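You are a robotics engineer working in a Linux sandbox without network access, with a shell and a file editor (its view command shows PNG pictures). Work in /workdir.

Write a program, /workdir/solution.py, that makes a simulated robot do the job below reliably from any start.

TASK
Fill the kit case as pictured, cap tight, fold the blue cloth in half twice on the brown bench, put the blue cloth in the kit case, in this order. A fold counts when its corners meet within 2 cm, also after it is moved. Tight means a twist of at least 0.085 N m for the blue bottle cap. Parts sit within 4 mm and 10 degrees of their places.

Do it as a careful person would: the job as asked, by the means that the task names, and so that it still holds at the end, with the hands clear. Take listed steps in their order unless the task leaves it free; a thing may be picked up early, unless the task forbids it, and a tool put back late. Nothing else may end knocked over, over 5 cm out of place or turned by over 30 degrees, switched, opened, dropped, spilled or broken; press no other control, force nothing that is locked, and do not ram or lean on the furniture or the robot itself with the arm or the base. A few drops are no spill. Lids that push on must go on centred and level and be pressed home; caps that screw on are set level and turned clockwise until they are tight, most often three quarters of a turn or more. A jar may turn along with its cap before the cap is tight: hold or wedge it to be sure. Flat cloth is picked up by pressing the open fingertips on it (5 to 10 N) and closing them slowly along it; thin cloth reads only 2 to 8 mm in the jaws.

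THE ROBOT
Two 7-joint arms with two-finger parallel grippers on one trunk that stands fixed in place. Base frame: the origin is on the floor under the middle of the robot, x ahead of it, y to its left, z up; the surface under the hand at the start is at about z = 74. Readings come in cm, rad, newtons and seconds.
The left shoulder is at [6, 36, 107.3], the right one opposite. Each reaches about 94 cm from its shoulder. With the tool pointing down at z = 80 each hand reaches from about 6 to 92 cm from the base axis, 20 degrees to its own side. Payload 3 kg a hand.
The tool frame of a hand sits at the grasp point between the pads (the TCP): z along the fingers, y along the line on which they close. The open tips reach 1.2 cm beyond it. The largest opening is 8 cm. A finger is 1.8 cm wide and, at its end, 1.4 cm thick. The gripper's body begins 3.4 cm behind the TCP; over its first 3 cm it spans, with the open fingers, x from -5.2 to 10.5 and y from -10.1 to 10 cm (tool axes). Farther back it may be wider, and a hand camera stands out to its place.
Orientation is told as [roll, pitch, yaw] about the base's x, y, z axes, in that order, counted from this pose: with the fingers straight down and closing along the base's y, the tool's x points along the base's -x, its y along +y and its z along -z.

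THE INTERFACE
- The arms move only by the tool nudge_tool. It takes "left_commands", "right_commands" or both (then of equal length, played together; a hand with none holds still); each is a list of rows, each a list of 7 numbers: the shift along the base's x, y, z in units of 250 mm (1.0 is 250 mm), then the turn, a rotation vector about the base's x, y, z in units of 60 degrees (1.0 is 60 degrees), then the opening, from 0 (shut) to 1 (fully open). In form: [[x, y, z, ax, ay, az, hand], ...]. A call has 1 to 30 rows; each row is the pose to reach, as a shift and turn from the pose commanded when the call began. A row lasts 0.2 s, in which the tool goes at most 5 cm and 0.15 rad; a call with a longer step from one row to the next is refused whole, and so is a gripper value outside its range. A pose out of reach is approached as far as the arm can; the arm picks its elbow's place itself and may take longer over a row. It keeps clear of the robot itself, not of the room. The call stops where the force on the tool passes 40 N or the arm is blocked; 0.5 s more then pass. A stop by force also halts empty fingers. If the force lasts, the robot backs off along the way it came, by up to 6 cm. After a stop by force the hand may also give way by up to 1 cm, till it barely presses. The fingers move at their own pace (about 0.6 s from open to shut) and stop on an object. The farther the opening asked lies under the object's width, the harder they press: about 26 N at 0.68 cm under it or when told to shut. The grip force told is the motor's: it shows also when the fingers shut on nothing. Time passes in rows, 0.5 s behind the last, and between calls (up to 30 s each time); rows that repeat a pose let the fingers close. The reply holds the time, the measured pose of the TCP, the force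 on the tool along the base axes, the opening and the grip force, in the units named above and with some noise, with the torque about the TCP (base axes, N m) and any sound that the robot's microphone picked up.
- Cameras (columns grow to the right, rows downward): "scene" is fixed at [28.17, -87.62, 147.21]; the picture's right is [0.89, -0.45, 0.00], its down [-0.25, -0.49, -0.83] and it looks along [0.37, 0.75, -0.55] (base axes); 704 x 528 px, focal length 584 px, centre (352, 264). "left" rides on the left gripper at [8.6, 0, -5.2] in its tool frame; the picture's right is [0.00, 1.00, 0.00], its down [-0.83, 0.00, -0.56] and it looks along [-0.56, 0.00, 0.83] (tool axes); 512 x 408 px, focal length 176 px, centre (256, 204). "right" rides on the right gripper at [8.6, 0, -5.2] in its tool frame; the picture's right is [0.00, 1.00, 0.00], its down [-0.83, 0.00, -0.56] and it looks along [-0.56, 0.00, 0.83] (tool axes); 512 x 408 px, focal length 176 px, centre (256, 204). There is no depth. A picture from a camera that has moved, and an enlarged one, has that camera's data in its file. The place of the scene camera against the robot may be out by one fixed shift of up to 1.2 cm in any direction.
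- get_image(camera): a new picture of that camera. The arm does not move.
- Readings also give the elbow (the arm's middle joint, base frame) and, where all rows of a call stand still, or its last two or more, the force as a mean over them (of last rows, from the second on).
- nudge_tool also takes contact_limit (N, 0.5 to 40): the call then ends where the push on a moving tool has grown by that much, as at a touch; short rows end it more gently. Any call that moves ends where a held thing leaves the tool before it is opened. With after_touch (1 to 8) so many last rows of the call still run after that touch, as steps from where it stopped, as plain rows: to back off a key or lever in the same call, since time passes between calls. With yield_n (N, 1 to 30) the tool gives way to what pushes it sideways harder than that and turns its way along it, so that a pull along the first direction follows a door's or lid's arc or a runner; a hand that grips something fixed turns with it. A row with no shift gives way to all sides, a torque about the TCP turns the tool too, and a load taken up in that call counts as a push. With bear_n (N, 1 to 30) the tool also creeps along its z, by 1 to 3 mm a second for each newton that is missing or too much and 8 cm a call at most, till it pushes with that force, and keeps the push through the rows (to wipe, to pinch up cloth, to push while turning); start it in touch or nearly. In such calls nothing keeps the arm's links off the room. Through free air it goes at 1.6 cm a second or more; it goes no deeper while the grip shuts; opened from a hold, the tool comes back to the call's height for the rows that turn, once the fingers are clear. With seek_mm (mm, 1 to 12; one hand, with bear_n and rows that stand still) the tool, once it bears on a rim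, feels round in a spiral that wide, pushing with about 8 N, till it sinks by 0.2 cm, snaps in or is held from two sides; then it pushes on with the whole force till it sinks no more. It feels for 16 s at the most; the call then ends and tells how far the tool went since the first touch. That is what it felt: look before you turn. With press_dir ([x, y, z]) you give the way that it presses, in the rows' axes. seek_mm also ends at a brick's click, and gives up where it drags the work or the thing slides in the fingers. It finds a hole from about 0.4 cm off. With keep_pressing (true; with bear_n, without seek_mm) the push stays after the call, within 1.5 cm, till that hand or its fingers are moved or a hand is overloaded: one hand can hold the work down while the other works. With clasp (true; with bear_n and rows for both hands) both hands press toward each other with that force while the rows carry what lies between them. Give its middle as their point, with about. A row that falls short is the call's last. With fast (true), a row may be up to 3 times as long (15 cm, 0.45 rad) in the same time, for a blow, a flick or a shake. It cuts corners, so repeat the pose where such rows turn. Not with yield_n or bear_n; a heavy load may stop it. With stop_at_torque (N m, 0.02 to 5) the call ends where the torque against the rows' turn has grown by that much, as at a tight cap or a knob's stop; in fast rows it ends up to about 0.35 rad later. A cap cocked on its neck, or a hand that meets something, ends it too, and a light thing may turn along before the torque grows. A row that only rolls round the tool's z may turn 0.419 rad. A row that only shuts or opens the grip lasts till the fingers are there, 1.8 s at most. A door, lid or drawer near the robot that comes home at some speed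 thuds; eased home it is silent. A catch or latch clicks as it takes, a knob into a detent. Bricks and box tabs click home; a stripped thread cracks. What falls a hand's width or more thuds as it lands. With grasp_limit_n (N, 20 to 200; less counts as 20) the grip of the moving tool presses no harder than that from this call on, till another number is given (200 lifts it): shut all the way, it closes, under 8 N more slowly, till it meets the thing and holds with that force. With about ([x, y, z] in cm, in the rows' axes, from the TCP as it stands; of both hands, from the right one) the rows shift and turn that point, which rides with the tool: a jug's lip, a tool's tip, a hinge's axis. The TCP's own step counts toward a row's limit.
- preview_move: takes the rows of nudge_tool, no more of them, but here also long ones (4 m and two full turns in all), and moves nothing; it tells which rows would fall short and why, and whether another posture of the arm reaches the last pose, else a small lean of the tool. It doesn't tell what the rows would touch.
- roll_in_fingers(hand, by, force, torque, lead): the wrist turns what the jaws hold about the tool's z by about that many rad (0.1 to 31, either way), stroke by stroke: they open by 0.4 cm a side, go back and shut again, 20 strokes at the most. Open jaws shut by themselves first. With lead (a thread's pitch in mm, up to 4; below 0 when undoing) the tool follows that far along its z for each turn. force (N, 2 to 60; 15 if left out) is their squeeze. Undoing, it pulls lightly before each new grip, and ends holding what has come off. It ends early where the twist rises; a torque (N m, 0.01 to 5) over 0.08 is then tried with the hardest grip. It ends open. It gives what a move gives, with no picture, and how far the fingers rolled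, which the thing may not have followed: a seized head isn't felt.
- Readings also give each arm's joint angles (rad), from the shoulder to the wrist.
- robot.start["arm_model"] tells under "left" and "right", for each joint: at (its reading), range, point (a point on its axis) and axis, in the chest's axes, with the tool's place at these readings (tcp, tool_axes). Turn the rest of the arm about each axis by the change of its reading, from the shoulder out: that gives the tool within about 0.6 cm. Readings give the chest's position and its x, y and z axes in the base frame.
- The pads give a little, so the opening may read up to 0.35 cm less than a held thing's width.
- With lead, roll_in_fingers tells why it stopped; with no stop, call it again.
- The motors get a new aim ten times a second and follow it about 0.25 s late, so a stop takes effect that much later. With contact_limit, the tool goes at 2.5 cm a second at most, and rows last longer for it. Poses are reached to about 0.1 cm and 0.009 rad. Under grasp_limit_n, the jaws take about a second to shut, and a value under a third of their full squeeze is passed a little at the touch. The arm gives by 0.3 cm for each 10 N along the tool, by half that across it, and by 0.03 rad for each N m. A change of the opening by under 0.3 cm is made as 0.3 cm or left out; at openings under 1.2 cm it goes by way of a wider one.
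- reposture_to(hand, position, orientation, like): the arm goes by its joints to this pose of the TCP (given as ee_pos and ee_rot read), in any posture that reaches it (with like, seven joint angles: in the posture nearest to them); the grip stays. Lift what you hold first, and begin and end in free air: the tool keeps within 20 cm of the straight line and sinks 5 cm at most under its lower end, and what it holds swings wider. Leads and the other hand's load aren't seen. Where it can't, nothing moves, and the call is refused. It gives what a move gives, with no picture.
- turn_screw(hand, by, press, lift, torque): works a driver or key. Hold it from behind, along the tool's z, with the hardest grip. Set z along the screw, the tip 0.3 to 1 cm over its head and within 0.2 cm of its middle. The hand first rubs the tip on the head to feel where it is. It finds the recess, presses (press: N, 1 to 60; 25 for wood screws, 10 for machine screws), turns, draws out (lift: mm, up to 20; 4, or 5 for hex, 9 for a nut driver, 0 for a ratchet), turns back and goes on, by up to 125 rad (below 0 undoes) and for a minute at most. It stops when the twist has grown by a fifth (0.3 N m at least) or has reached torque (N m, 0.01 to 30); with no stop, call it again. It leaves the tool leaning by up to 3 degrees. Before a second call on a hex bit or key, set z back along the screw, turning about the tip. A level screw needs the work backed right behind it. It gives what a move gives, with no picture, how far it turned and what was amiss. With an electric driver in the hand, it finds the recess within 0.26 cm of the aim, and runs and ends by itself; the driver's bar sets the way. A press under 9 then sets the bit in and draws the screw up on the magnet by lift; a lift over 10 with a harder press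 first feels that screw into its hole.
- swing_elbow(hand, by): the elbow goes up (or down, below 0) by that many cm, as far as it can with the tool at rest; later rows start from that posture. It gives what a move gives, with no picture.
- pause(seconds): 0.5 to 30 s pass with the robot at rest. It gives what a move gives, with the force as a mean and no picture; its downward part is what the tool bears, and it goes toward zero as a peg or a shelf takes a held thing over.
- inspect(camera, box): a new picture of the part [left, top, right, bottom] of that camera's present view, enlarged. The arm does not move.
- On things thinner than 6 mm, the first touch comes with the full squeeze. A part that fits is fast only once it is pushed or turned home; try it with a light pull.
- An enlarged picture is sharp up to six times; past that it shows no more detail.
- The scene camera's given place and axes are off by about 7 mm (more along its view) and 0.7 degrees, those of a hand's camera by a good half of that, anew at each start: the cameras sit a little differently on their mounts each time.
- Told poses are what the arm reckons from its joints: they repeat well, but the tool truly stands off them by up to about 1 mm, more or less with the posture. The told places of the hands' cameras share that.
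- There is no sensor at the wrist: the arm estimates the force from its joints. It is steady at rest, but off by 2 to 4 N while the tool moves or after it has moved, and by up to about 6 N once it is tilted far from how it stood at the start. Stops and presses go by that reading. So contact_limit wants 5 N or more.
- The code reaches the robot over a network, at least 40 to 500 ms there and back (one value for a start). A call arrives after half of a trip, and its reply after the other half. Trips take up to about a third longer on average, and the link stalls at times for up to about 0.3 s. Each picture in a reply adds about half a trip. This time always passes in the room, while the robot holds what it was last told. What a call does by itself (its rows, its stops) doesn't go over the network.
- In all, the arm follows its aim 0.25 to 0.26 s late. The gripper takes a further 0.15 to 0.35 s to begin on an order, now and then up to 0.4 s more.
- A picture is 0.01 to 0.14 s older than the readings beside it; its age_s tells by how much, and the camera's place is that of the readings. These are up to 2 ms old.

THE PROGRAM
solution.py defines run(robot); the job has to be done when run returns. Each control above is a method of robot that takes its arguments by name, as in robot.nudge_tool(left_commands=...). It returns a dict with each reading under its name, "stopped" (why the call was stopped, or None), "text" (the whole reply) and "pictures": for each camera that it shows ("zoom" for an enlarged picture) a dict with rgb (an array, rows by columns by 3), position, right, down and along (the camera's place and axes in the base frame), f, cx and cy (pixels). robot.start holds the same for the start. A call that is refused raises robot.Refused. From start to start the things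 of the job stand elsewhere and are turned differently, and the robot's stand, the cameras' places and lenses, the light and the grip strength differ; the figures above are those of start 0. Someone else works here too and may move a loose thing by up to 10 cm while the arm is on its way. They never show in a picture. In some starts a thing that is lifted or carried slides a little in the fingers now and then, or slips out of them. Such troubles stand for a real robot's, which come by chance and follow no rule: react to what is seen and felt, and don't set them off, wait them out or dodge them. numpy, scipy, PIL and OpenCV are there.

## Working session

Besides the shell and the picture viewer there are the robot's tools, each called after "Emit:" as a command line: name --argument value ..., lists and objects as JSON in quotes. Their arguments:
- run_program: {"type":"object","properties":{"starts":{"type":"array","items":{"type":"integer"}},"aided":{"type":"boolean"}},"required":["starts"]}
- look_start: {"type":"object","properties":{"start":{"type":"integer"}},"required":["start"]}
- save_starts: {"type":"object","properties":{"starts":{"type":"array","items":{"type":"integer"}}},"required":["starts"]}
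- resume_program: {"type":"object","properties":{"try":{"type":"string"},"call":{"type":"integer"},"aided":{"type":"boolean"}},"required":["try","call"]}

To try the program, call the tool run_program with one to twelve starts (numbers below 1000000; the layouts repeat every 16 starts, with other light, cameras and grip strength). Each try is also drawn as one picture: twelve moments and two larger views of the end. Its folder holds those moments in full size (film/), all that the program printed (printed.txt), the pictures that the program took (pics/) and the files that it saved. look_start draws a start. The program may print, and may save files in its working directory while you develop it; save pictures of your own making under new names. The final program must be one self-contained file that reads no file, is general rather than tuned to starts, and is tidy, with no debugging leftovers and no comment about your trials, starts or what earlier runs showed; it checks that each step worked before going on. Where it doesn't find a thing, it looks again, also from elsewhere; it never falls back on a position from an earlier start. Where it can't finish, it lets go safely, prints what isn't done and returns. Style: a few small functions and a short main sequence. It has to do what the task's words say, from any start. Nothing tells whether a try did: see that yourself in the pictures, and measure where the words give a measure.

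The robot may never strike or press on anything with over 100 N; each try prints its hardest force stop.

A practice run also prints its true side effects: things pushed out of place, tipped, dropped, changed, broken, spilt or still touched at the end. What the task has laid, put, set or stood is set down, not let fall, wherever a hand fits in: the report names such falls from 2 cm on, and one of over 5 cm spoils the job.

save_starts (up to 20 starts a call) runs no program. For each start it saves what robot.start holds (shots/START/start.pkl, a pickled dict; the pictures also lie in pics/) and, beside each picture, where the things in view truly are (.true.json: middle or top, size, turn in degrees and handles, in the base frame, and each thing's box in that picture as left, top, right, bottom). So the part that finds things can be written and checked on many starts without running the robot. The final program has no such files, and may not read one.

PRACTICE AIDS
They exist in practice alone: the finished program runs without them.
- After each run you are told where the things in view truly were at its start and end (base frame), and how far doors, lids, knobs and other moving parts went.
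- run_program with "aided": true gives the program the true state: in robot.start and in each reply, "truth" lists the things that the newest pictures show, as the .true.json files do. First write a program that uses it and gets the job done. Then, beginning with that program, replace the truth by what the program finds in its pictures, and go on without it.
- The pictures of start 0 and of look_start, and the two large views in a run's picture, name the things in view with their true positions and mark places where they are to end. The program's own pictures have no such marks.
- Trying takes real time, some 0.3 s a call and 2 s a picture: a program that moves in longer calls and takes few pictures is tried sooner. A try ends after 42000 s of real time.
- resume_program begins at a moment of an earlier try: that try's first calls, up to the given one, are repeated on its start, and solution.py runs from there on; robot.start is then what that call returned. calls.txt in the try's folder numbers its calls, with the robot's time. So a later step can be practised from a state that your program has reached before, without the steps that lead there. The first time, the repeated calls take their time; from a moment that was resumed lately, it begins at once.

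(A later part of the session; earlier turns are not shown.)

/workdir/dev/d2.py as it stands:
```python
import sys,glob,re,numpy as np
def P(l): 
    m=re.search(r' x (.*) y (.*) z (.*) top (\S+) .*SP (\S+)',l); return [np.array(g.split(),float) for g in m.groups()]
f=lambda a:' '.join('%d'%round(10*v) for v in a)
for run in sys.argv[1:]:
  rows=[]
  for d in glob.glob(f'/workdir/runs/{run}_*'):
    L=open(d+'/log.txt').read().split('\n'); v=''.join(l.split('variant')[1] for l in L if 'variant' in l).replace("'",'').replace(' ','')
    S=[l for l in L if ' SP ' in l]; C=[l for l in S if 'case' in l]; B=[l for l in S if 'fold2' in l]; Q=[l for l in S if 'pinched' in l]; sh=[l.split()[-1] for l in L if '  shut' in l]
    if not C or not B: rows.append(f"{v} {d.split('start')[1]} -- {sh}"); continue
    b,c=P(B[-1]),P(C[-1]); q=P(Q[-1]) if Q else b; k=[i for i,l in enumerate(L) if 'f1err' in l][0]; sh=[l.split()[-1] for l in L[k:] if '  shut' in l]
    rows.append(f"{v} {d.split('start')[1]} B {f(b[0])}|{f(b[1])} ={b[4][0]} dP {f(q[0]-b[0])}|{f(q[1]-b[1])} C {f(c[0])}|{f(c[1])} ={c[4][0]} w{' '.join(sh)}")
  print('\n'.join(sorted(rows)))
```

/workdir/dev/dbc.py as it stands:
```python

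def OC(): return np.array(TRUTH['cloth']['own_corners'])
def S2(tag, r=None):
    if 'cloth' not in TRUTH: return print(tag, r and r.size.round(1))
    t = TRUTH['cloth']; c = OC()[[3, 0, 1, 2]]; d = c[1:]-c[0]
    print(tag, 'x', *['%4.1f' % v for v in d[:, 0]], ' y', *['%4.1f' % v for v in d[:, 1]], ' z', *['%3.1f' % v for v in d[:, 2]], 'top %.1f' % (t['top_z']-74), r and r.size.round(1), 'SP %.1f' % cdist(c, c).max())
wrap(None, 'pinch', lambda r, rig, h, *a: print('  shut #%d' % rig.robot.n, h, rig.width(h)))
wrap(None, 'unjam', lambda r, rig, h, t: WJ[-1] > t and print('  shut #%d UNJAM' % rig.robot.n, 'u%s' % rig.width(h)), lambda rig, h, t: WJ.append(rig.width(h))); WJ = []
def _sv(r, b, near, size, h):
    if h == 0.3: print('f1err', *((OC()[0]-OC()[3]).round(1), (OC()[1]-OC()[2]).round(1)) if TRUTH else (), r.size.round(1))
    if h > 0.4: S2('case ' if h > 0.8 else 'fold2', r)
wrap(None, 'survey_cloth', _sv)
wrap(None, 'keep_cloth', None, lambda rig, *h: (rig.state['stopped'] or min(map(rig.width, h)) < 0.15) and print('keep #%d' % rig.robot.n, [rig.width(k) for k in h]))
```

```bash
cd /workdir && cat src/c_rig.py src/z_main.py && cat dev/b.sh
```

```text
# ---------------------------------------------------------------- the robot

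LENS, LENS_AXES = (8.6, 0, -5.2), np.array([(0, 1, 0), (-0.83, 0, -0.56), (-0.56, 0, 0.83)])  # hand camera, in tool axes


class Rig:
    """Moves the hands to poses in the base frame and takes pictures with their cameras."""

    def __init__(self, robot):
        self.robot, self.state = robot, robot.start
        self.aim = {hand: (*self.pose(hand), 8.0) for hand in SIDE}
        self.sounds = ""
        self.mount = {hand: np.zeros(6) for hand in SIDE}
        self.grey = {hand: neutral(robot.start["pictures"][hand]["rgb"]) for hand in SIDE}

    def pose(self, hand):
        turn = Rotation.from_euler("xyz", self.state[hand + "_ee_rot"]) * facing(0)
        return np.array(self.state[hand + "_ee_pos"]), turn

    def yaw(self, hand):
        """The hand's yaw, within the turn that its wrist has."""
        least = azimuth(hand, self.aim[hand][0]) - 135
        return least + (bearing(self.aim[hand][1].apply(Y)) - 90 - least) % 360

    def width(self, hand):
        return self.state[hand + "_width"]

    def sync(self, hand):
        """Take the measured pose as the commanded one; true while the hand presses on nothing."""
        self.aim[hand] = (*self.pose(hand), self.aim[hand][2])

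    def move(self, paths, step=4.5, turn=0.14, rows=1, hold=0, **options):
        """Lead each hand through its (position, rotation, opening) points; None keeps a value. Tells of a stop."""
        tracks = {hand: [self.aim[hand]] for hand in paths}
        for points in zip(*paths.values()):
            legs = [(t[-1], [a if b is None else b for a, b in zip(t[-1], point)])
                    for t, point in zip(tracks.values(), points)]
            count = int(np.ceil(max(max(rows, np.linalg.norm(b[0] - a[0]) / step, (b[1] * a[1].inv()).magnitude() / turn)
                                    for a, b in legs)))
            for track, (a, b) in zip(tracks.values(), legs):
                swing = (b[1] * a[1].inv()).as_rotvec()
                track += [(a[0] + k * (b[0] - a[0]), Rotation.from_rotvec(k * swing) * a[1], a[2] + k * (b[2] - a[2]))
                          for k in np.arange(1, count + 1) / count]
        tracks = {hand: track[1:] + track[-1:] * hold for hand, track in tracks.items()}
        for first in range(0, max(map(len, tracks.values())), 30):
            stopped = self.play({hand: track[first:first + 30] for hand, track in tracks.items()}, options)
            if stopped:
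                return stopped
        return ""

    def play(self, tracks, options):
        commands = {}
        for hand, track in tracks.items():
            origin, turned, _ = self.aim[hand]
            commands[hand + "_commands"] = [
                np.r_[(p - origin) / 25, (r * turned.inv()).as_rotvec() * 3 / np.pi, np.clip(o / 8, 0, 1)].tolist()
                for p, r, o in track]
            self.aim[hand] = track[-1]
        self.state = self.robot.nudge_tool(**commands, **options)
        self.sounds += "".join(line for line in self.state["text"].splitlines() if line.startswith("heard"))
        short = "out of reach" in self.state["text"] and any(np.linalg.norm(self.pose(h)[0] - self.aim[h][0]) > 0.7 for h in tracks)
        if self.state["stopped"] or "out of reach" in self.state["text"]:
            for hand in tracks:
                self.sync(hand)
        return self.state["stopped"] or ("out of reach" if short else "")

    def go(self, hand, position=None, rotation=None, opening=None, **options):
        return self.move({hand: [(position, rotation, opening)]}, **options)

    def travel(self, hand, position, yaw, opening=None):
        """Through free air: up first, then across, then down."""
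        self.sync(hand)
        start = self.aim[hand][0]
        high = max(start[2], position[2])
        self.move({hand: [(at(start, max(start[2], min(high, HOVER))), None, None),
                          (within_reach(hand, at((start + position) / 2, high)), facing((self.yaw(hand) + yaw) / 2), None),
                          (at(position, max(position[2], min(high, HOVER + 4))), facing(yaw), opening),
                          (position, None, None)]}, step=3.5)

    def settle(self, hand, position, rotation):
        """Take out what the last move left of the way to this pose."""
        for _ in range(4):
            self.sync(hand)
            error = self.aim[hand][0] - position + 4 * (self.aim[hand][1].apply(Z) - rotation.apply(Z))
            if np.linalg.norm(error) < 0.035 or self.go(hand, position, rotation, step=1):
                break

    def withdraw(self):
        """Open the fingers a little and lift both hands clear."""
        for hand in SIDE:
            self.sync(hand)
            position = self.aim[hand][0]
            if position[2] < HOVER:
                self.go(hand, opening=min(8, self.width(hand) + 1.5))
                self.go(hand, at(position, HOVER), step=2)

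    def wandered(self, hand):
        return abs(self.state[hand + "_joint angles"][2]) > 0.5

    def choose(self, hand):
        """Leave the bench to this hand."""
        for each in SIDE:
            if each != hand or self.wandered(each):
                self.park(each)

    def park(self, hand):
        """Take the hand out of the other's way, and bring its elbow back up if it has wandered."""
        rest = at(shoulder(hand) + 38 * X + 23 * SIDE[hand] * Y, 100)
        if gap(rest, self.aim[hand][0]) > 1:
            self.travel(hand, rest, 0, 8)
        if self.wandered(hand):
            turn = np.radians(azimuth(hand, rest))
            with suppress(self.robot.Refused):
                self.state = self.robot.reposture_to(hand=hand, position=rest.tolist(), orientation=[0, 0, 0],
                                                     like=[turn, -0.2, 0, 2.5, 0, 0.85, turn])
            self.sync(hand)

    def look(self, hand, target=None, half=7.0):
        """An enlarged picture: around the target, or else of all that lies short of the fingers."""
        box = [96, 0, 416, 255]
        if target is not None:
            position, rotation = self.pose(hand)
            ray = LENS_AXES @ (rotation.inv().apply(target - position) - LENS) - self.mount[hand][:3]
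            u, v, w = self.robot.start["pictures"][hand]["f"] * at(ray, half) / max(ray[2], 5)
            w = np.clip(w, 43, 255)
            u, v = np.clip(256 + u, w, 512 - w), np.clip(204 + v, 0.797 * w, 408 - 0.797 * w)
            box = [int(u - w), int(v - 0.797 * w), int(u + w), int(v + 0.797 * w)]
        return View(self.robot.inspect(camera=hand, box=box)["pictures"]["zoom"], self.grey[hand], self.mount[hand])

    def calibrate(self, hand, name, place, stations):
        """Find how the hand's camera really sits by looking at one thing from stations (yaw, ahead, height)."""
        seen = []
        for yaw, ahead, z in stations:
            yaw = max(yaw, azimuth(hand, place) - 100)
            self.travel(hand, within_reach(hand, at(place + ahead * way(yaw), z)), yaw, 8)
            seen.append(spot(self.look(hand, None if name == "foam" else place + 2 * Z), name, place))
        seen = [s for s in seen if s and not s.lying]
        mount, misfit = solve_mount(name, seen) if len(seen) > 2 else (None, np.inf)
        if misfit < 0.15:
            self.mount[hand] = mount
        return misfit < 0.15 and len(seen) > 3


def attempt(step, bench, *arguments):
    """Do a step with the cloth; after a slip, look again and start it over."""
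    for _ in range(4):
        try:
            return step(bench, *arguments)
        except Slipped as trouble:
            print(f"Trying again: {trouble}.")
            bench.rig.withdraw()
    raise Failed("the cloth keeps slipping away")


def run(robot):
    rig = Rig(robot)
    undone = ["filling the case", "the first fold", "the second fold", "putting the cloth in the case"]
    try:
        bench = look_around(rig)
        fill_case(bench)
        undone.pop(0)
        middle = attempt(fold_toward_robot, bench)
        undone.pop(0)
        middle = attempt(fold_leftward, bench, middle)
        undone.pop(0)
        attempt(stow, bench, middle)
        print("The job is done.")
    except (Failed, robot.Refused) as reason:
        print(f"Stopped, as {reason}. Not done: {', '.join(undone)}.")
    rig.withdraw()
cd /workdir/src; cat a_head.py b_see.py c_rig.py d_kit.py e_cloth.py z_main.py ../dev/dbg.py ../dev/dbc.py $(for f in "$@"; do echo ../dev/$f.py; done) > ../solution.py; python3 -m py_compile ../solution.py
```

```bash
cd /workdir && cat -n src/d_kit.py
```

```text
     1	
     2	
     3	# ---------------------------------------------------------------- finding the parts
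     4	
     5	PARTS = ("bottle", "cap", "pot", "lid", "brush")
     6	HOLES = {"bottle": (6.5, 1.83), "pot": (-0.5, 2.0), "brush": (-7.0, 0.59)}  # place along the foam strip, radius
     7	# Of each packed part: its hole, and a height over the case's floor at which a colour then shows.
     8	PACKED = {"bottle": ("bottle", 7.2, "white"), "cap": ("bottle", 7.4, "navy"), "pot": ("pot", 4.3, "red"),
     9	          "lid": ("pot", 4.6, "white"), "brush": ("brush", 3.0, "orange")}
    10	REACH = 76.0      # from the shoulder, with the fingers down
    11	LOW = 1.68        # least height of a slanting tool over the bench
    12	MOUTHS = {"bottle": (4.55, 1.72, 0, "white"), "pot": (4.37, 1.7, 0, None)}  # the clearest edge of each in its hole
    13	FEELERS = sorted(((0.07 * i, 0.09 * j) for i in range(-6, 7) for j in (0, 1, -1) if not j or abs(i) < 3),
    14	                 key=lambda feeler: np.hypot(feeler[0], 2.5 * feeler[1]))
    15	
    16	
    17	def clearance(name):
    18	    """So high a part is carried that it drags on nothing, however far it slides in the fingers."""
    19	    return max(THINGS[name].height - THINGS[name].grip + TIP + 0.4, 1.9)
    20	
    21	
    22	def box_gap(points, centre, yaw, back, front, half):
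    23	    """Signed distances from a rectangle that stands at centre and is turned by yaw."""
    24	    along, across = (points - centre) @ way(yaw), (points - centre) @ way(yaw + 90)
    25	    out = np.array([np.maximum(-back - along, along - front), abs(across) - half])
    26	    return np.linalg.norm(np.maximum(out, 0), axis=0) + np.minimum(out.max(0), 0)
    27	
    28	
    29	class Bench:
    30	    """What has been seen on the bench."""
    31	
    32	    def __init__(self, rig):
    33	        self.rig = rig
    34	        self.foam = None                 # latest sighting of the case's foam strip
    35	        self.loose = dict.fromkeys(PARTS)  # places of the parts that are not yet in the case
    36	        self.stand = None                # place of the brush's block
    37	        self.blocked = []                # (place, yaw) with which the hand met something
    38	        self.tall = np.empty((0, 3))     # points covered by the leaflet and other big pale things
    39	        self.bare = np.empty((0, 3))     # points with bare bench all around
    40	
    41	    def find_case(self):
    42	        for x, y in ((46, -32), (62, -32), (32, -32), (46, -12), (46, -50), (54, -25)):
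    43	            self.rig.travel("right", at((x, y), 104), 0, 8)
    44	            self.foam = spot(self.rig.look("right"), "foam")
    45	            if self.foam:
    46	                return
    47	        raise Failed("the kit case is not in sight")
    48	
    49	    def measure_case(self):
    50	        """Look at the foam strip from straight above."""
    51	        self.rig.choose("right")
    52	        for _ in range(4):
    53	            before = self.foam
    54	            self.rig.travel("right", at(before.place + 8 * way(before.yaw), 92), before.yaw, 8)
    55	            self.foam = spot(self.rig.look("right"), "foam", before.place)
    56	            if not self.foam:
    57	                self.find_case()
    58	            elif gap(self.foam.place, before.place) < 1:
    59	                return
    60	        raise Failed("the holes in the case cannot be made out")
    61	
    62	    def hole(self, name):
    63	        """The middle of the part's hole, on the case's floor."""
    64	        return at(self.foam.place + HOLES[name][0] * way(self.foam.yaw + 90), FLOOR)
    65	
    66	    def packed(self):
    67	        return {name: self.hole(name) for name in HOLES if name not in self.loose}
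    68	
    69	    def level(self, name, place):
    70	        """The height of what a loose part rests on at this place: the foam, the case's floor, its block or the bench."""
    71	        for back, height in ((3, BENCH + THINGS["foam"].height), (23.7, FLOOR)):
    72	            if box_gap(place, self.foam.place, self.foam.yaw, back, 3, 10.3) < 0:
    73	                return height
    74	        return BENCH + 0.5 * (name == "brush" and self.stand is not None and gap(place, self.stand) < 2)
    75	
    76	    def shows_packed(self, name):
    77	        (hole, height, colour), view = PACKED[name], self.foam.view
    78	        return np.mean(view.sample(view.masks[colour], self.hole(hole) + lathe((height, 0.3))) == 1) > 0.6
    79	
    80	    def survey(self, hand, x, y):
    81	        """Look down from a point given relative to the foam strip, and note what is there."""
    82	        self.rig.travel(hand, within_reach(hand, at(self.foam.place + (x, y, 0), 104)), 0, 8)
    83	        view, found = self.rig.look(hand), {}
    84	        for name in self.loose:
    85	            taken = [*found.values(), *self.packed().values()]
    86	            fresh = [s for level in (BENCH, FLOOR, BENCH + THINGS["foam"].height)[:1 + 2 * (y < 20)] for s in sightings(view, name, level)
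    87	                     if self.level(None, s.place) == level and all(gap(s.place, p) > 2.5 for p in taken)]
    88	            if fresh:
    89	                found[name] = min(fresh, key=lambda s: s.error).place
    90	        self.loose.update(found)
    91	        if hand == "left":
    92	            grid = np.stack(np.meshgrid(np.arange(15, 100.0), np.arange(-10, 70.0), BENCH, indexing="ij"), -1)[:, :, 0]
    93	            pale = np.uint8(view.sample(abs(view.warm) < 0.25, grid) == 1)
    94	            brown = np.uint8(view.sample(view.brown, grid) == 1)
    95	            self.tall = np.r_[self.tall, grid[cv2.morphologyEx(pale, cv2.MORPH_OPEN, np.ones((9, 9))) > 0]]
    96	            self.bare = np.r_[self.bare, grid[cv2.erode(brown, np.ones((7, 7)), borderValue=0) > 0]]
    97	        return found
    98	
    99	    def search(self, name):
   100	        for hand, x, y in (("left", -12, 58), ("left", 6, 58), ("left", -19, 42), ("left", -5, 36), ("left", -3, 72),
   101	                           ("left", 14, 48), ("right", -14, 28), ("right", -12, 0), ("right", 2, 14), ("right", 2, -12)):
   102	            self.rig.choose(hand)
   103	            if name in self.survey(hand, x, y):
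   104	                return self.loose[name]
   105	        raise Failed(f"the {name} is not in sight")
   106	
   107	    def obstacles(self, name):
   108	        """(points, radius, height) of everything but the named part."""
   109	        things = [(p, THINGS[k].width / 2, THINGS[k].height + 0.5) for k, p in {**self.loose, **self.packed()}.items()
   110	                  if k != name and p is not None]
   111	        case = posed(np.array([(x, y, 0.0) for x in np.linspace(-22, 1.5, 9) for y in np.linspace(-9, 9, 7)]),
   112	                     self.foam.place, self.foam.yaw)
   113	        return things + [(self.stand, 3.2, 2.5), (case, 2.3, RIM - BENCH), (self.tall, 0, 30)]
   114	
   115	    def room(self, name, place, yaw):
   116	        """The least gap between a hand that holds the part here and the things around."""
   117	        thing, gaps = THINGS[name], [2.5]
   118	        for points, radius, height in self.obstacles(name):
   119	            boxes = [(1.2, 1.2, thing.width / 2 + 3.4)] * (height > thing.grip - 1.5)
   120	            boxes += [(3.5, 3.5, 10.1), (10.5, 0, 3)] * (height > thing.grip + 3)
   121	            gaps += [np.min(box_gap(points, place, yaw, *box), initial=9) - radius for box in boxes]
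   122	        return min(gaps)
   123	
   124	    def best_yaw(self, hand, name, place):
   125	        liked = azimuth(hand, place) + 20
   126	        return max(liked + np.arange(-105, 121, 15), key=lambda yaw: self.room(name, place, yaw) - abs(yaw - liked) / 200
   127	                   - 3 * sum(gap(p, place) < 2 and abs(y - yaw) < 20 for p, y in self.blocked))
   128	
   129	    def free_place(self, name, hands, margin, reach=REACH):
   130	        """A bare spot that these hands reach, if possible with this margin to things and to the bench's edge."""
   131	        spots = np.unique(self.bare, axis=0)
   132	        if not len(spots):
   133	            raise Failed(f"there is no room to set the {name} down")
   134	        free = [cdist(spots, np.atleast_2d(points)).min(1, initial=99) - radius for points, radius, _ in self.obstacles(name)]
   135	        merit = np.min(free, 0).clip(max=margin) + 0.2 * (spots[:, 0] - spots[:, 0].min()).clip(max=9)
   136	        for hand in hands:
   137	            away = np.linalg.norm((spots - shoulder(hand))[:, :2], axis=1)
   138	            merit -= 5 * (away - reach + 1).clip(0) + (REACH + 29 - reach - away).clip(0) + away / 100
   139	        return spots[merit.argmax()]
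   140	
   141	    def route(self, name, start, goal, yaws, free):
   142	        """A way for the carried part's foot, as points and yaws: around other things rather than over them."""
   143	        thing, routes, obstacles = THINGS[name], [], self.obstacles(name)[:-1]
   144	        count, front = 3 + int(gap(start, goal) / 2 + abs(yaws[1] - yaws[0]) / 60), self.foam.place[0] - 24
   145	        yaws, along = np.linspace(*yaws, count), np.linspace(0, 1, count)
   146	        for share, aside in product((0.2, 0.4), (0, 5, -5, 10, -10, 15, -15)):
   147	            points = start + np.outer(along, goal - start)
   148	            points += np.outer(np.interp(along, (0, share, 1), (0, aside, 0)), way(bearing(goal - start) + 90))
   149	            heights = np.full(count, free)
   150	            for (k, point), (others, radius, height) in product(enumerate(points), obstacles):
   151	                for box, need in (((3.5, 3.5, thing.width / 2 + 3), height + (free if height <= 3 else 1.9)),
   152	                                  ((5, 5, 12), height - thing.grip - 2.4), ((12, 0, 5), height - thing.grip - 2.4)):
   153	                    if need > heights[k] and box_gap(others, point, yaws[k], *box).min() < radius:
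   154	                        heights[k] = need
   155	            astray = abs(points[:, 0] - points[:, 0].clip(min(front, start[0], goal[0]), max(start[0], goal[0]))).max()
   156	            points[:, 2] = [BENCH + (heights - 1.5 * abs(np.arange(count) - k)).max() for k in range(count)]
   157	            routes.append((points[:, 2].sum() + 0.3 * abs(aside) + 50 * astray, points))
   158	        return [points for _, points in sorted(routes, key=lambda route: route[0])], yaws
   159	
   160	    def locate(self, hand, name):
   161	        """Hover over the part and measure it; gives the sighting and the yaw to take it with, or None."""
   162	        place, yaw = self.loose[name], self.best_yaw(hand, name, self.loose[name])
   163	        middle, swings = place + 0.6 * THINGS[name].height * Z, [0, -70, 70]
   164	        for _ in range(6):
   165	            least = azimuth(hand, place) - 90
   166	            self.rig.travel(hand, within_reach(hand, at(middle + 3 * way(yaw), HOVER)), np.clip(yaw + swings[0], least, least + 240), 8)
   167	            view = self.rig.look(hand, middle, 12 if swings[0] else 8)
   168	            seen = spot(view, name, place, self.level(name, place))
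   169	            if not seen:
   170	                swings.pop(0)
   171	                if swings:
   172	                    continue
   173	                break
   174	            self.loose[name], place, before = seen.place, seen.place, middle
   175	            middle = place + 0.6 * THINGS[name].height * (way(seen.yaw) if seen.lying else Z)
   176	            yaw = least + (seen.yaw - least) % 180 if seen.lying else self.best_yaw(hand, name, place)
   177	            if gap(middle, before) < 1.5:
   178	                on_cloth = np.mean(view.sample(view.masks["blue"], place + lathe((0, 3))) == 1) > 0.4
   179	                return seen._replace(place=place + 0.15 * on_cloth * Z), yaw
   180	        self.loose[name] = None
   181	        return None
   182	
   183	
   184	# ---------------------------------------------------------------- handling the parts
   185	
   186	def keep(rig, hand, name):
   187	    if not 0.4 * THINGS[name].width < rig.width(hand) < THINGS[name].width + 0.45 or "left the tool" in (rig.state["stopped"] or ""):
   188	        raise Slipped(f"the {name} is not in the fingers")
   189	
   190	
   191	def lower(rig, hand, z):
   192	    """Go straight down to z or till something is touched; gives the height reached."""
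   193	    rig.go(hand, at(rig.aim[hand][0], z), step=0.25, contact_limit=6)
   194	    return rig.pose(hand)[0][2]
   195	
   196	
   197	def grasp(bench, hand, name, seen, yaw):
   198	    """Shut the fingers on the part; gives its foot relative to the tool, in tool axes."""
   199	    rig, thing = bench.rig, THINGS[name]
   200	    goal = seen.place + (thing.grip * way(seen.yaw) + max(thing.width / 2, 1.35) * Z if seen.lying else thing.grip * Z)
   201	    rig.travel(hand, at(goal, HOVER - 2), yaw, thing.width + 2)
   202	    if rig.go(hand, goal + 0.2 * Z, contact_limit=8):
   203	        bench.blocked.append((seen.place, yaw))
   204	        raise Slipped(f"the hand cannot get at the {name}")
   205	    rig.settle(hand, goal, facing(yaw))
   206	    rig.go(hand, opening=0)
   207	    keep(rig, hand, name)
   208	    position, rotation = rig.pose(hand)
   209	    return rotation.inv().apply(seen.place - position) * (1, 0, 1)
   210	
   211	
   212	def carry(bench, hand, name, foot, place, yaw, free):
   213	    """Carry the held part, with this much free under it, till its foot is over the place."""
   214	    rig, goal = bench.rig, place - facing(yaw).apply(foot) + free * Z
   215	    start = rig.aim[hand][0]
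   216	    routes, yaws = bench.route(name, start, goal, (rig.yaw(hand), yaw), free)
   217	    reached = [gap(p, shoulder(hand)) for p in (start, goal)]
   218	    points = min(routes, key=lambda route: not all(min(32, *reached) - 0.1 < gap(p, shoulder(hand)) < max(REACH, *reached) + 0.1 for p in route))
   219	    points = points + foot[2] * Z
   220	    lift = [(p, None, 0) for p in (start + 0.4 * Z, at(start, max(points[0, 2], start[2] + 0.4)))]
   221	    stopped = rig.move({hand: lift + [(p, facing(y), 0) for p, y in zip(points[1:], yaws[1:])]}, step=2.6)
   222	    keep(rig, hand, name)
   223	    if "force" in stopped:
   224	        raise Slipped(f"the way of the {name} is blocked")
   225	    rig.settle(hand, goal, facing(yaw))
   226	    keep(rig, hand, name)
   227	
   228	
   229	def check_hold(rig, hand, name, foot):
   230	    """Look at the held part; gives the picture, the way from the tool to the part's foot, and its tilt if it shows."""
   231	    position, rotation = rig.pose(hand)
   232	    view = rig.look(hand, position - 2.5 * Z, 8)
   233	    seen, tilt = see_held(view, name, position, position + rotation.apply(foot))
   234	    return view, seen - position, tilt
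   235	
   236	
   237	def unload(rig, hand):
   238	    """Draw back from a press till the hand barely touches."""
   239	    rig.go(hand, rig.aim[hand][0] + 0.033 * max(rig.state[hand + "_contact_force"][2], 0) * Z)
   240	    rig.sync(hand)
   241	
   242	
   243	def let_go(rig, hand, name):
   244	    """Open gently, back out along the fingers and rise."""
   245	    width = THINGS[name].width
   246	    rig.move({hand: [(None, None, width + more) for more in (-0.2, 0.3, 0.8, 1.5, 2)]})
   247	    rig.sync(hand)
   248	    clear = rig.aim[hand][0] - 5 * rig.aim[hand][1].apply(Z)
   249	    rig.move({hand: [(clear, None, None), (at(clear, HOVER), None, None)]}, step=2)
   250	
   251	
   252	def set_down(bench, hand, name, foot):
   253	    """Stand the held part on a free spot that both hands reach, righting it if it has swung in the fingers."""
   254	    rig, place = bench.rig, bench.free_place(name, SIDE, 8)
   255	    yaw = bench.best_yaw(hand, name, place)
   256	    carry(bench, hand, name, foot, place, yaw, clearance(name))
   257	    _, down, tilt = check_hold(rig, hand, name, foot)
   258	    righting = pitch(way(yaw), np.clip(tilt, -25, 25) if tilt and abs(tilt) > 3.5 and name in HOLES else 0)
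   259	    goal = place - righting.apply(down)
   260	    rig.go(hand, goal + 0.8 * Z, righting * facing(yaw), step=1)
   261	    lower(rig, hand, goal[2] - 0.1)
   262	    keep(rig, hand, name)
   263	    let_go(rig, hand, name)
   264	    bench.loose[name] = place
   265	
   266	
   267	def quarter_turn(rig, hand, name, grip, yaw, toward, rest):
   268	    """Take the part aslant and swing it so that its side toward the yaw (1) or away from it (-1) comes up."""
   269	    first, sweep = 51 if toward > 0 else -32, np.interp(rest, (LOW, 2.4), (83, 90))
   270	    level, slant, swung = (pitch(way(yaw), angle) * facing(yaw) for angle in (0, first, first - toward * sweep))
   271	    rig.go(hand, opening=THINGS[name].width + 0.8, rows=3, hold=1)
   272	    rig.move({hand: [(rig.aim[hand][0] + 0.2 * Z, level, None), (grip + 0.2 * Z, level, None), (None, slant, None)]}, step=1)
   273	    rig.settle(hand, grip, slant)
   274	    rig.go(hand, opening=0)
   275	    rig.move({hand: [(grip + Z, slant, 0), (at(grip, BENCH + rest + 1.2), level, 0), (None, swung, 0)]}, step=1.5)
   276	    keep(rig, hand, name)
   277	    rig.go(hand, at(grip, BENCH + max(rest - 0.4 * (rest > 3), LOW)), step=0.12, contact_limit=6)
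   278	
   279	
   280	def stand_up(bench, hand, name, seen, yaw):
   281	    """Lay a fallen part in a clear spot and swing it upright, by way of its side if it is upside down."""
   282	    rig, thing = bench.rig, THINGS[name]
   283	    place, below = bench.free_place(name, [hand], 14, reach=64), grasp(bench, hand, name, seen, yaw) * Z
   284	    toward = np.sign(way(yaw) @ way(seen.yaw)) if seen.lying else 1
   285	    yaw, axis = azimuth(hand, place) - 90, max(thing.width / 2, LOW)
   286	    carry(bench, hand, name, below, place, yaw, 2.5)
   287	    lower(rig, hand, BENCH + below[2])
   288	    if not seen.lying:
   289	        high = max(thing.height / 2, LOW)
   290	        quarter_turn(rig, hand, name, place + high * Z, yaw, 1, max(thing.width / 2 + 0.2, LOW))
   291	        place = place + (high - thing.height + thing.grip) * way(yaw)
   292	    quarter_turn(rig, hand, name, place + axis * Z, yaw, toward, max(thing.grip, LOW))
   293	    let_go(rig, hand, name)
   294	    bench.loose[name] = place
   295	
   296	
   297	def fetch(bench, name):
   298	    """Get the part upright into the right hand; gives its foot in tool axes."""
   299	    fallen = False
   300	    for _ in range(8):
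   301	        place = bench.search(name) if bench.loose[name] is None else bench.loose[name]
   302	        reach = REACH + 4 * (gap(place, shoulder("left")) < 31)
   303	        use_left = gap(place, shoulder("right")) > reach or fallen and 31 < gap(place, shoulder("left")) < REACH - 6
   304	        hand = "left" if use_left else "right"
   305	        bench.rig.choose(hand)
   306	        seen, yaw = bench.locate(hand, name) or (None, None)
   307	        if seen is None:
   308	            continue
   309	        askew = seen.lying or upside_down(name, seen)
   310	        if askew and (use_left or fallen):
   311	            stand_up(bench, hand, name, seen, yaw)
   312	        elif use_left:
   313	            set_down(bench, hand, name, grasp(bench, hand, name, seen, yaw))
   314	        elif not askew and gap(seen.place, shoulder(hand)) < reach + 1:
   315	            return grasp(bench, hand, name, seen, yaw)
   316	        fallen = askew and not (use_left or fallen)
   317	    raise Failed(f"the {name} could not be picked up")
   318	
   319	
   320	def seat(bench, name, foot, base, edge, height, depth):
   321	    """Set the held part into or onto the thing with this edge, feeling around at this height till it sinks by depth."""
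   322	    rig, yaw = bench.rig, bench.foam.yaw + 90
   323	    carry(bench, "right", name, foot, base + height * Z, yaw, clearance(name))
   324	    for feelers in (FEELERS[:7], FEELERS):
   325	        view, down, tilt = check_hold(rig, "right", name, foot)
   326	        base, clearly = see_seat(view, [edge], base)
   327	        if tilt is None or abs(tilt) > (5 if name in HOLES else 12) or clearly < 0.25:
   328	            break
   329	        middle = base + height * Z - down
   330	        for along, across in feelers:
   331	            point = middle + along * way(yaw) + across * way(yaw + 90) + 0.5 * Z
   332	            if rig.go("right", point, facing(yaw), contact_limit=8):
   333	                break
   334	            rig.settle("right", point, facing(yaw))
   335	            reached = lower(rig, "right", middle[2] - depth - 0.5)
   336	            keep(rig, "right", name)
   337	            if reached < middle[2] - 0.6 * depth:
   338	                return True
   339	            rig.go("right", point)
   340	        rig.go("right", rig.aim["right"][0] + 1.5 * Z)
   341	    return False
   342	
   343	
   344	def insert(bench, name, foot):
   345	    """Stand the bottle, the pot or the brush in its hole."""
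   346	    depth = BENCH + THINGS["foam"].height - FLOOR
   347	    return seat(bench, name, foot, bench.hole(name), (depth, HOLES[name][1], 0, None), depth, depth)
   348	
   349	
   350	def put_on(bench, name, foot, depth):
   351	    """Set the cap on the bottle or the lid on the pot."""
   352	    jar = PACKED[name][0]
   353	    return seat(bench, name, foot, bench.hole(jar), MOUTHS[jar], THINGS[jar].height, depth)
   354	
   355	
   356	def tight(rig):
   357	    """Does the pressed cap resist a short turn with well over the twist asked for?"""
   358	    return "torque" in rig.go("right", None, spin(Z, -6) * rig.aim["right"][1], rows=3, bear_n=22, stop_at_torque=0.13)
   359	
   360	
   361	def screw_on(bench, name, foot):
   362	    """Turn the cap home in strokes, pressing down so that the bottle does not turn along."""
   363	    rig = bench.rig
   364	    if not put_on(bench, name, foot, 0.9):
   365	        return False
   366	    start = at(rig.pose("right")[0], FLOOR + THINGS["bottle"].height + 0.4)
   367	    for stroke in range(7):
   368	        if stroke:
   369	            rig.move({"right": [(None, facing(yaw), 4) for yaw in (35, 140)]}, turn=0.145)
   370	            rig.settle("right", start - min(0.15 * stroke, 0.4) * Z, facing(140))
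   371	            rig.go("right", opening=0)
   372	        rig.move({"right": [(None, None, 0)] * 4 + [(None, facing(yaw), 0) for yaw in (35, -70)]}, turn=0.145, bear_n=20)
   373	        keep(rig, "right", name)
   374	        done = stroke >= 2 and tight(rig) and tight(rig)
   375	        unload(rig, "right")
   376	        if done:
   377	            return True
   378	        rig.go("right", opening=4)
   379	    raise Failed("the cap is not tight")
   380	
   381	
   382	def press_on(bench, name, foot):
   383	    """Press the lid onto the pot till it clicks."""
   384	    rig = bench.rig
   385	    rig.sounds = ""
   386	    if not put_on(bench, name, foot, 0.55):
   387	        return False
   388	    for force in (28, 30):
   389	        if "snap" not in rig.sounds and "click" not in rig.sounds:
   390	            rig.go("right", rows=12, bear_n=force)
   391	            unload(rig, "right")
   392	    return "snap" in rig.sounds or "click" in rig.sounds
   393	
   394	
   395	def retake(bench, name):
   396	    """Take up a part that has come to its place by a slip, so as to set it properly."""
   397	    jar = PACKED[name][0]
   398	    place = bench.hole(jar) + (name != jar) * (THINGS[jar].height - THINGS[name].height / 2) * Z
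   399	    return grasp(bench, "right", name, Sighting(0, place, 0, False, None, None), bench.foam.yaw + 90)
   400	
   401	
   402	def pack(bench, name, put_home):
   403	    """Fetch a part and put it home; after a slip, find it again and start over."""
   404	    take = fetch
   405	    for _ in range(10):
   406	        try:
   407	            foot = take(bench, name)
   408	            home = put_home(bench, name, foot)
   409	            if home:
   410	                let_go(bench.rig, "right", name)
   411	                bench.loose[name] = None
   412	            else:
   413	                set_down(bench, "right", name, foot)
   414	        except Slipped as trouble:
   415	            print(f"Trying again: {trouble}.")
   416	            bench.rig.withdraw()
   417	            home, bench.loose[name] = False, None
   418	        bench.measure_case()
   419	        take = retake if bench.shows_packed(name) else fetch
   420	        if home and take is retake:
   421	            del bench.loose[name]
   422	            return
   423	    raise Failed(f"the {name} is not in its place")
   424	
   425	
   426	def look_around(rig):
   427	    """Find the case and the parts, and true up both hand cameras on them."""
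   428	    bench = Bench(rig)
   429	    rig.park("left")
   430	    for _ in range(3):
   431	        bench.find_case()
   432	        if rig.calibrate("right", "foam", bench.foam.place, ((-90, 4, 100), (-90, 1, 90), (0, 8, 91), (90, 1, 90), (90, 4, 100))):
   433	            break
   434	    bench.measure_case()
   435	    rig.park("right")
   436	    for _ in range(3):
   437	        bench.survey("left", 6, 58)
   438	        if rig.calibrate("left", "pot", bench.search("pot"), ((-45, -3, 97), (-90, 1, 91), (0, -6, 91), (90, 1, 91), (0, 6, 91))):
   439	            break
   440	    bench.stand = bench.search("brush")
   441	    for name in PARTS:
   442	        if bench.loose[name] is None:
   443	            bench.search(name)
   444	    return bench
   445	
   446	
   447	def fill_case(bench):
   448	    for name, finish in zip(PARTS, (insert, screw_on, insert, press_on, insert)):
   449	        pack(bench, name, finish)
```

```bash
cd /workdir && cat -n src/e_cloth.py; cat dev/v.py; cat dev/c.sh dev/k.sh
```

```text
     1	
     2	
     3	# ---------------------------------------------------------------- the cloth
     4	
     5	CLOTH, BUNDLE, COMPARTMENT = 30.3, (15.8, 15.8), 20.7  # sides of the spread cloth, the folded one and its place in the case
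     6	# For so many layers: the jaws' opening, how deep they press, and how high the cloth's edge lies.
     7	PINCHES = {1: (4.5, 0, 0.1), 2: (5, 0.12, 0.3), 4: (8, 0.35, 0.8)}
     8	P = dict(s2=8, ahead=5.3, skew=-3.6, side=0.3, more=1.05, far=1.0, s3=4.8, t3=-0.5, out=0.5)
     9	
    10	
    11	def area(rim):
    12	    return cv2.contourArea(np.float32(rim[:, :2]))
    13	
    14	
    15	def cloth_rim(bench, hand, target=None, height=0.1):
    16	    """Points along the cloth's outline as this hand sees it now, taken to lie at this height over the bench."""
    17	    view = bench.rig.look(hand, target, 9)
    18	    mask = cv2.morphologyEx(np.uint8(view.masks["blue"] & (view.warm < -0.25)), cv2.MORPH_OPEN, np.ones((3, 3)))
    19	    contours = cv2.findContours(mask, cv2.RETR_EXTERNAL, cv2.CHAIN_APPROX_NONE)[0]
    20	    rims = [view.point(contour[:, 0] + 0.5, BENCH + height) for contour in contours]
    21	    rims = [rim for rim in rims if area(rim) > 20 and rim[:, 0].mean() > bench.foam.place[0] - 30]
    22	    if not rims:
    23	        raise Slipped("the cloth is not in sight")
    24	    return max(rims, key=area)
    25	
    26	
    27	def corner(rim, angle):
    28	    """Where the outermost edges meet at the corner that points along way(angle)."""
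    29	    depth = rim @ way(angle)
    30	    near = rim[depth > depth.max() - 3]
    31	    return at(sum(way(a) * (near @ way(a)).max() for a in (angle - 45, angle + 45)), BENCH)
    32	
    33	
    34	def edge(rim, near, inward):
    35	    """Where a finger that comes along this line first meets the cloth."""
    36	    met = rim[abs((rim - near) @ np.cross(Z, inward)) < 1.3]
    37	    if not len(met):
    38	        raise Slipped("the cloth is not where it was")
    39	    return near + inward * ((met - near) @ inward).min()
    40	
    41	
    42	Patch = namedtuple("Patch", "middle yaw size rim")
    43	
    44	
    45	def survey_cloth(bench, near, size, height):
    46	    """Look straight down on the cloth, which should be of about this size; gives the rectangle around it."""
    47	    rig, z = bench.rig, 82 + 0.8 * max(size)
    48	    rig.choose("right")
    49	    for shift in (0 * X, 0 * X, 0 * X, 12 * Y, 10 * X, -12 * Y, 0 * X):
    50	        rig.travel("right", within_reach("right", at(near + shift + (9 - (z - BENCH) / 4) * X, z)), 0, 8)
    51	        with suppress(Slipped):
    52	            rim = cloth_rim(bench, "right", height=height)
    53	            middle, _, angle = cv2.minAreaRect(np.float32(rim[:, :2]))
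    54	            yaw, moved, near = (angle + 45) % 90 - 45, gap(middle, near + shift), at(middle, BENCH)
    55	            sides = np.array([np.ptp(rim @ way(yaw + a)) for a in (0, 90)])
    56	            if moved < 2.5 and abs(sides - size).max() < 3.5:
    57	                return Patch(near, yaw, sides, rim)
    58	    raise Failed("the cloth does not lie as it should")
    59	
    60	
    61	def tips(point, height, rotation, opening=0):
    62	    """The waypoint that has the fingertips at this height over the point."""
    63	    return at(point, BENCH + height) - TIP * rotation.apply(Z), rotation, opening
    64	
    65	
    66	def touch(rig, hand, point, rotation, opening):
    67	    """Set the fingertips down lightly; gives the tool's height."""
    68	    rig.move({hand: [(at(point, BENCH + height), rotation, opening) for height in (7.5, 6.5)]})
    69	    rig.go(hand, at(point, BENCH + 2), contact_limit=10)
    70	    rig.go(hand, at(point, BENCH + 0.7), step=0.1, contact_limit=5)
    71	    if rig.pose(hand)[0][2] > BENCH + 2.2 or gap(rig.pose(hand)[0], point) > 0.7:
    72	        raise Slipped("the fingers cannot get at the cloth")
    73	    return rig.pose(hand)[0][2]
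    74	
    75	
    76	def pinch(rig, hand, outside, inward, rotation, span, depth):
    77	    """One finger pins the cloth while the other sweeps the edge up against it; gives the pinned point."""
    78	    pin, opening = outside + span * inward, span
    79	    z = touch(rig, hand, pin - span / 2 * inward, rotation, span) - depth
    80	    drift = P.get('drift', 0) * (span > 7)
    81	    if span > 7 and P.get('pre'):
    82	        rig.go(hand, at(pin - span / 2 * inward, z + depth), hold=1)
    83	        pin = pin + P['pre'] * inward
    84	        rig.go(hand, at(pin - span / 2 * inward, z + depth), step=0.2)
    85	    pin = pin + drift * inward
    86	    for ease in np.arange(0, 0.2, 0.025):
    87	        closing = [(at(pin - w * (0.5 + drift / span) * inward, z + ease), rotation, w) for w in np.linspace(opening, 0, 2 + int(2 * opening))]
    88	        if not rig.move({hand: closing}, hold=3, contact_limit=min(14 + 40 * depth, 25)):
    89	            break
    90	        opening = rig.width(hand)
    91	    rig.go(hand, at(pin, z + depth + 0.3), rotation, 0, hold=2)
    92	    return pin
    93	
    94	
    95	def unjam(rig, hand, thickness):
    96	    """While a kink holds the jaws farther apart than this, let it spring up and shut them a little higher."""
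    97	    for _ in range(3):
    98	        if rig.width(hand) > thickness:
    99	            rig.go(hand, opening=rig.width(hand) + 0.5)
   100	            rig.go(hand, rig.aim[hand][0] + 0.35 * Z)
   101	            rig.go(hand, opening=0)
   102	
   103	
   104	def catch(bench, hand, near, aim, inward, rotation, layers):
   105	    """Look closely at the cloth and pinch it where aim(rim) says: deeper after a miss, wider if a kink jams the jaws."""
   106	    rig, (span, depth, height) = bench.rig, PINCHES[layers]
   107	    for deeper in (0, 0.04, 0.08, 0.12):
   108	        rig.travel(hand, at(near + 2 * inward, 86), bearing(rotation.apply(-X)), span)
   109	        outside = aim(cloth_rim(bench, hand, near, height))
   110	        if gap(outside, near) > 3.5:
   111	            raise Slipped("the cloth is not where it was")
   112	        pin = pinch(rig, hand, outside, inward, rotation, span, depth + deeper)
   113	        unjam(rig, hand, 0.55 + 0.075 * layers)
   114	        if rig.width(hand) > 0.16:
   115	            return pin
   116	        rig.go(hand, *tips(pin - span / 2 * inward, 1, rotation, span), rows=3, hold=2)
   117	    raise Slipped("the fingers do not catch the cloth")
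   118	
   119	
   120	def keep_cloth(rig, *hands):
   121	    if min(map(rig.width, hands)) < 0.08:
   122	        raise Slipped("the cloth is not in the fingers")
   123	
   124	
   125	def find_flat_cloth(bench):
   126	    """Find the spread cloth, and slide it away from the robot if its near corners are out of the hands' reach."""
   127	    rig, near = bench.rig, bench.foam.place + (-8, 30, 0)
   128	    for _ in range(3):
   129	        cloth = survey_cloth(bench, near, (CLOTH, CLOTH), 0.1)
   130	        if all(gap(corner(cloth.rim, cloth.yaw + 135 * k), shoulder(hand)) > 27 for hand, k in SIDE.items()):
   131	            return cloth
   132	        near, point = cloth.middle + 8 * X, cloth.middle + 11 * way(cloth.yaw)
   133	        rig.travel("right", at(point, HOVER), cloth.yaw)
   134	        rig.go("right", at(point + 8 * X, touch(rig, "right", point, facing(cloth.yaw), 8) - 0.1), step=0.5, contact_limit=20)
   135	    raise Failed("the cloth is out of reach")
   136	
   137	
   138	def fold_toward_robot(bench):
   139	    """Lift the cloth by its near corners, lay its lower half down and bring the upper half back over it."""
   140	    rig, cloth = bench.rig, find_flat_cloth(bench)
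   141	    u, v, pins = way(cloth.yaw), way(cloth.yaw + 90), {}
   142	    for hand, k in reversed(SIDE.items()):
   143	        def aim(rim):
   144	            return corner(rim, cloth.yaw + 135 * k) - 0.5 * u - 2.5 * k * v
   145	        pins[hand] = catch(bench, hand, aim(cloth.rim), aim, u, pitch(u, -0.5) * facing(cloth.yaw - 90 * k), 1)
   146	
   147	    def both(points, opening=0, **options):
   148	        rig.move({hand: [tips(middle + k * half * way(yaw + 90), height, pitch(way(yaw), lean) * facing(yaw - 90 * k), opening)
   149	                         for middle, height, yaw, lean in points] for hand, k in SIDE.items()}, **options)
   150	        if not opening:
   151	            keep_cloth(rig, *SIDE)
   152	
   153	    start, half, drop = sum(pins.values()) / 2, gap(*pins.values()) / 2, CLOTH - 3
   154	    foot = at((max(bench.foam.place[0] - 24, 28), bench.foam.place[1] + 30.5), BENCH)
   155	    both([(start, 3, cloth.yaw, 0)], step=2.5)
   156	    both([(start + 4 * u, 15, cloth.yaw, 0), (start + 4 * u, drop + 1.5, cloth.yaw, 0), (foot, drop + 1.5, 0, 0)], step=2.5, hold=3)
   157	    both([(foot + 2 * X, drop, 0, 0), (foot + 11 * X, drop - 4, 0, 0), (foot + 24 * X, drop - 17, 0, 0), (foot + 16 * X, 8, 0, 10)], step=2)
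   158	    ends = [corner(cloth_rim(bench, hand, foot + 2 * X + k * CLOTH / 2 * Y), 135 * k) for hand, k in SIDE.items()]
   159	    yaw = bearing(ends[0] - ends[1]) - 90 + P['skew']
   160	    end, u = sum(ends) / 2 + P['ahead'] * way(yaw) + P['side'] * Y, way(yaw)
   161	    both([(end + 3 * u, 5.2, yaw, 30), (end, 3.2, yaw, 30)], step=1.5)
   162	    both([(end - 3 * u, 3.2, yaw, 30)], 6, rows=2, hold=2)
   163	    both([(end - 3 * u, 14, yaw, 0)], 6, step=2)
   164	    return sum(ends) / 2 + CLOTH / 4 * u
   165	
   166	
   167	def near_corners(bench, cloth):
   168	    """The two corners toward the robot, left one first, each seen from straight above."""
   169	    ends = []
   170	    for angle in (cloth.yaw + 135, cloth.yaw - 135):
   171	        rough = corner(cloth.rim, angle)
   172	        bench.rig.travel("left", at(rough + LENS[0] * way(cloth.yaw), 86), cloth.yaw, 8)
   173	        ends.append(corner(cloth_rim(bench, "left", rough - 3 * way(angle), 0.3), angle))
   174	    return ends
   175	
   176	
   177	def turn_over(rig, pin, hinge, v):
   178	    """Swing the pinched edge up over the hinge, draw it taut along v as it comes down, and let it unroll."""
   179	    rotation, radius = facing(bearing(v) - 90), gap(pin, hinge) - 0.5
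   180	    end = hinge + (radius + P['more']) * v
   181	
   182	    def stage(point, height, lean=0, opening=0):
   183	        return tips(point, height, pitch(v, lean) * rotation, opening)
   184	
   185	    rig.move({"left": [stage(hinge - radius * way(angle)[0] * v, 0.45 + radius * way(angle)[1], lean)
   186	                       for angle, lean in ((15, -10), (30, -25), (50, -35), (70, -35), (90, -30))]}, step=1.5)
   187	    keep_cloth(rig, "left")
   188	    rig.move({"left": [stage(end - short * v, height, lean) for short, height, lean in
   189	                       ((9, 9.5, -15), (6.5, 8, 0), (4, 5.5, 10), (2, 3.5, 15), (0.5, 2.5, 15), (0, 1.3, 12))]}, step=1.5)
   190	    rig.go("left", *stage(end + 2.25 * v, 1.5, 0, 4), rows=4, hold=2)
   191	    rig.move({"left": [stage(end + beyond * v, height, 0, 4) for beyond, height in ((4.25, 1.2), (4.25, 4), (0, 11))]}, step=1.2)
   192	
   193	
   194	def fold_leftward(bench, middle):
   195	    """Take both layers at the right end and turn them over onto the left end."""
   196	    rig, cloth = bench.rig, survey_cloth(bench, middle, (CLOTH / 2, CLOTH), 0.3)
   197	    rig.choose("left")
   198	    ends = near_corners(bench, cloth)
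   199	    v = unit(ends[0] - ends[1])
   200	    u = np.cross(v, Z)
   201	    hinge, near = sum(ends) / 2 + P['s2'] * u, ends[1] + P['s2'] * u
   202	    pin = catch(bench, "left", near, lambda rim: edge(rim, near, v) - 0.4 * v, v, pitch(v, -1.5) * facing(bearing(u)), 2)
   203	    turn_over(rig, pin, hinge, v)
   204	    return smooth(bench, hinge + CLOTH / 4 * v)
   205	
   206	
   207	def smooth(bench, middle):
   208	    """Pat the bundle's loose corners down; gives its middle."""
   209	    bundle = survey_cloth(bench, middle, BUNDLE, 0.5)
   210	    point = corner(bundle.rim, bundle.yaw + 135) - 2.8 * way(bundle.yaw + 135)
   211	    bench.rig.move({"right": [tips(point, height, facing(0), 1.5) for height in (7, 5, 4, 3, 2, 1.5)]})
   212	    bench.rig.go("right", *tips(point, 0.35, facing(0), 1.5), step=0.2, hold=2, contact_limit=8)
   213	    return bundle.middle
   214	
   215	
   216	def stow(bench, middle):
   217	    """Take the bundle at its last crease, trail its loose edges over the rim and lay it on the case's floor."""
   218	    bench.measure_case()
   219	    rig, yaw, bundle = bench.rig, bench.foam.yaw, survey_cloth(bench, middle, BUNDLE, 0.5)
   220	    u, v, taken = way(bundle.yaw), way(bundle.yaw + 90), facing(bundle.yaw)
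   221	    near = corner(bundle.rim, bundle.yaw + 135) + P['s3'] * u - CLOTH / 2 * v
   222	    pin = catch(bench, "right", near, lambda rim: edge(rim, near, v) - P['out'] * v, v, pitch(v, P['t3']) * taken, 4)
   223	    home, trail = bench.foam.place - 13.35 * way(yaw), way(yaw + 90)
   224	    end = home + spin(Z, yaw - bundle.yaw).apply(pin - bundle.middle) - P['far'] * trail
   225	
   226	    def over(behind, height, lean, opening=0):
   227	        return tips(end + behind * trail, height, pitch(trail, lean) * facing(yaw), opening)
   228	
   229	    rig.move({"right": [tips(pin, 3, taken), tips(pin + 2.5 * v, 11.5, taken), over(16.5, 11.5, 0)]}, step=1.5)
   230	    keep_cloth(rig, "right")
   231	    rig.move({"right": [over(12.5, 6, 0), over(5, 5, 0), over(1, 3, 12), over(0, 2.4, 12)]}, step=1.2)
   232	    rig.go("right", *over(-3, 2.4, 12, 7), rows=4, hold=2)
   233	    rig.go("right", *over(-3, 12, 0, 7), step=1.5)
   234	    bundle = survey_cloth(bench, home, BUNDLE, 0.9)
   235	    if box_gap(bundle.rim, home, yaw, *[COMPARTMENT / 2] * 3).max() > 1:
   236	        raise Failed("the cloth hangs over the case's rim")
   237	    return bundle

VS = [dict(drift=2.0), dict(pre=1.3, out=1.2)]
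def run(robot):
    rig = Rig(robot); bench = look_around(rig)
    v = VS[VAR % len(VS)]; P.update(v); print('variant', v); print('mounts', rig.mount['right'].round(3).tolist(), rig.mount['left'].round(3).tolist())
    try: attempt(stow, bench, attempt(fold_leftward, bench, attempt(fold_toward_robot, bench)))
    except Failed as e: print('FAILED', e)
def _pk(r, b, h, near, aim, inward, rot, layers):
    if layers > 1: b.rig.look(h, r, 7)
    if layers == 4: S2('pinched')
wrap(None, 'catch', _pk)

CE = []
def _ce(r, rim, a):
    c = OC(); CE.append((r - c[np.argmin(np.linalg.norm(c - r, axis=1))])[:2])
wrap(None, 'corner', _ce)
wrap(None, 'fold_toward_robot', lambda r, b: print('seen', *[np.int32(np.round(10 * e)) for e in CE[2:]][1::1]))
cd /workdir; date; python3 dev/d2.py $1 | cut -c1-200; grep -E "${2:-crease}|FAIL|STOP|Trying" runs/$1_*/log.txt | sed 's/runs.[0-9]*_start//; s/.log.txt:[0-9]*//; s/  */ /g' | cut -c1-130
cd /workdir; for d in $(ls -d runs/$1_* | sort -t t -k3 -n); do echo "== ${d##*start} seats $(grep -i '  seat' $d/log.txt | awk '{printf "%s ", $5}') shut $(grep '  shut' $d/log.txt | awk '{printf "%s ", $NF}')"; grep -vE '  shut|  seat|locate.*\] -?[0-9]* $' $d/log.txt | grep -E "${2:-.}" | cut -d' ' -f2- | cut -c1-${3:-140}; done
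```

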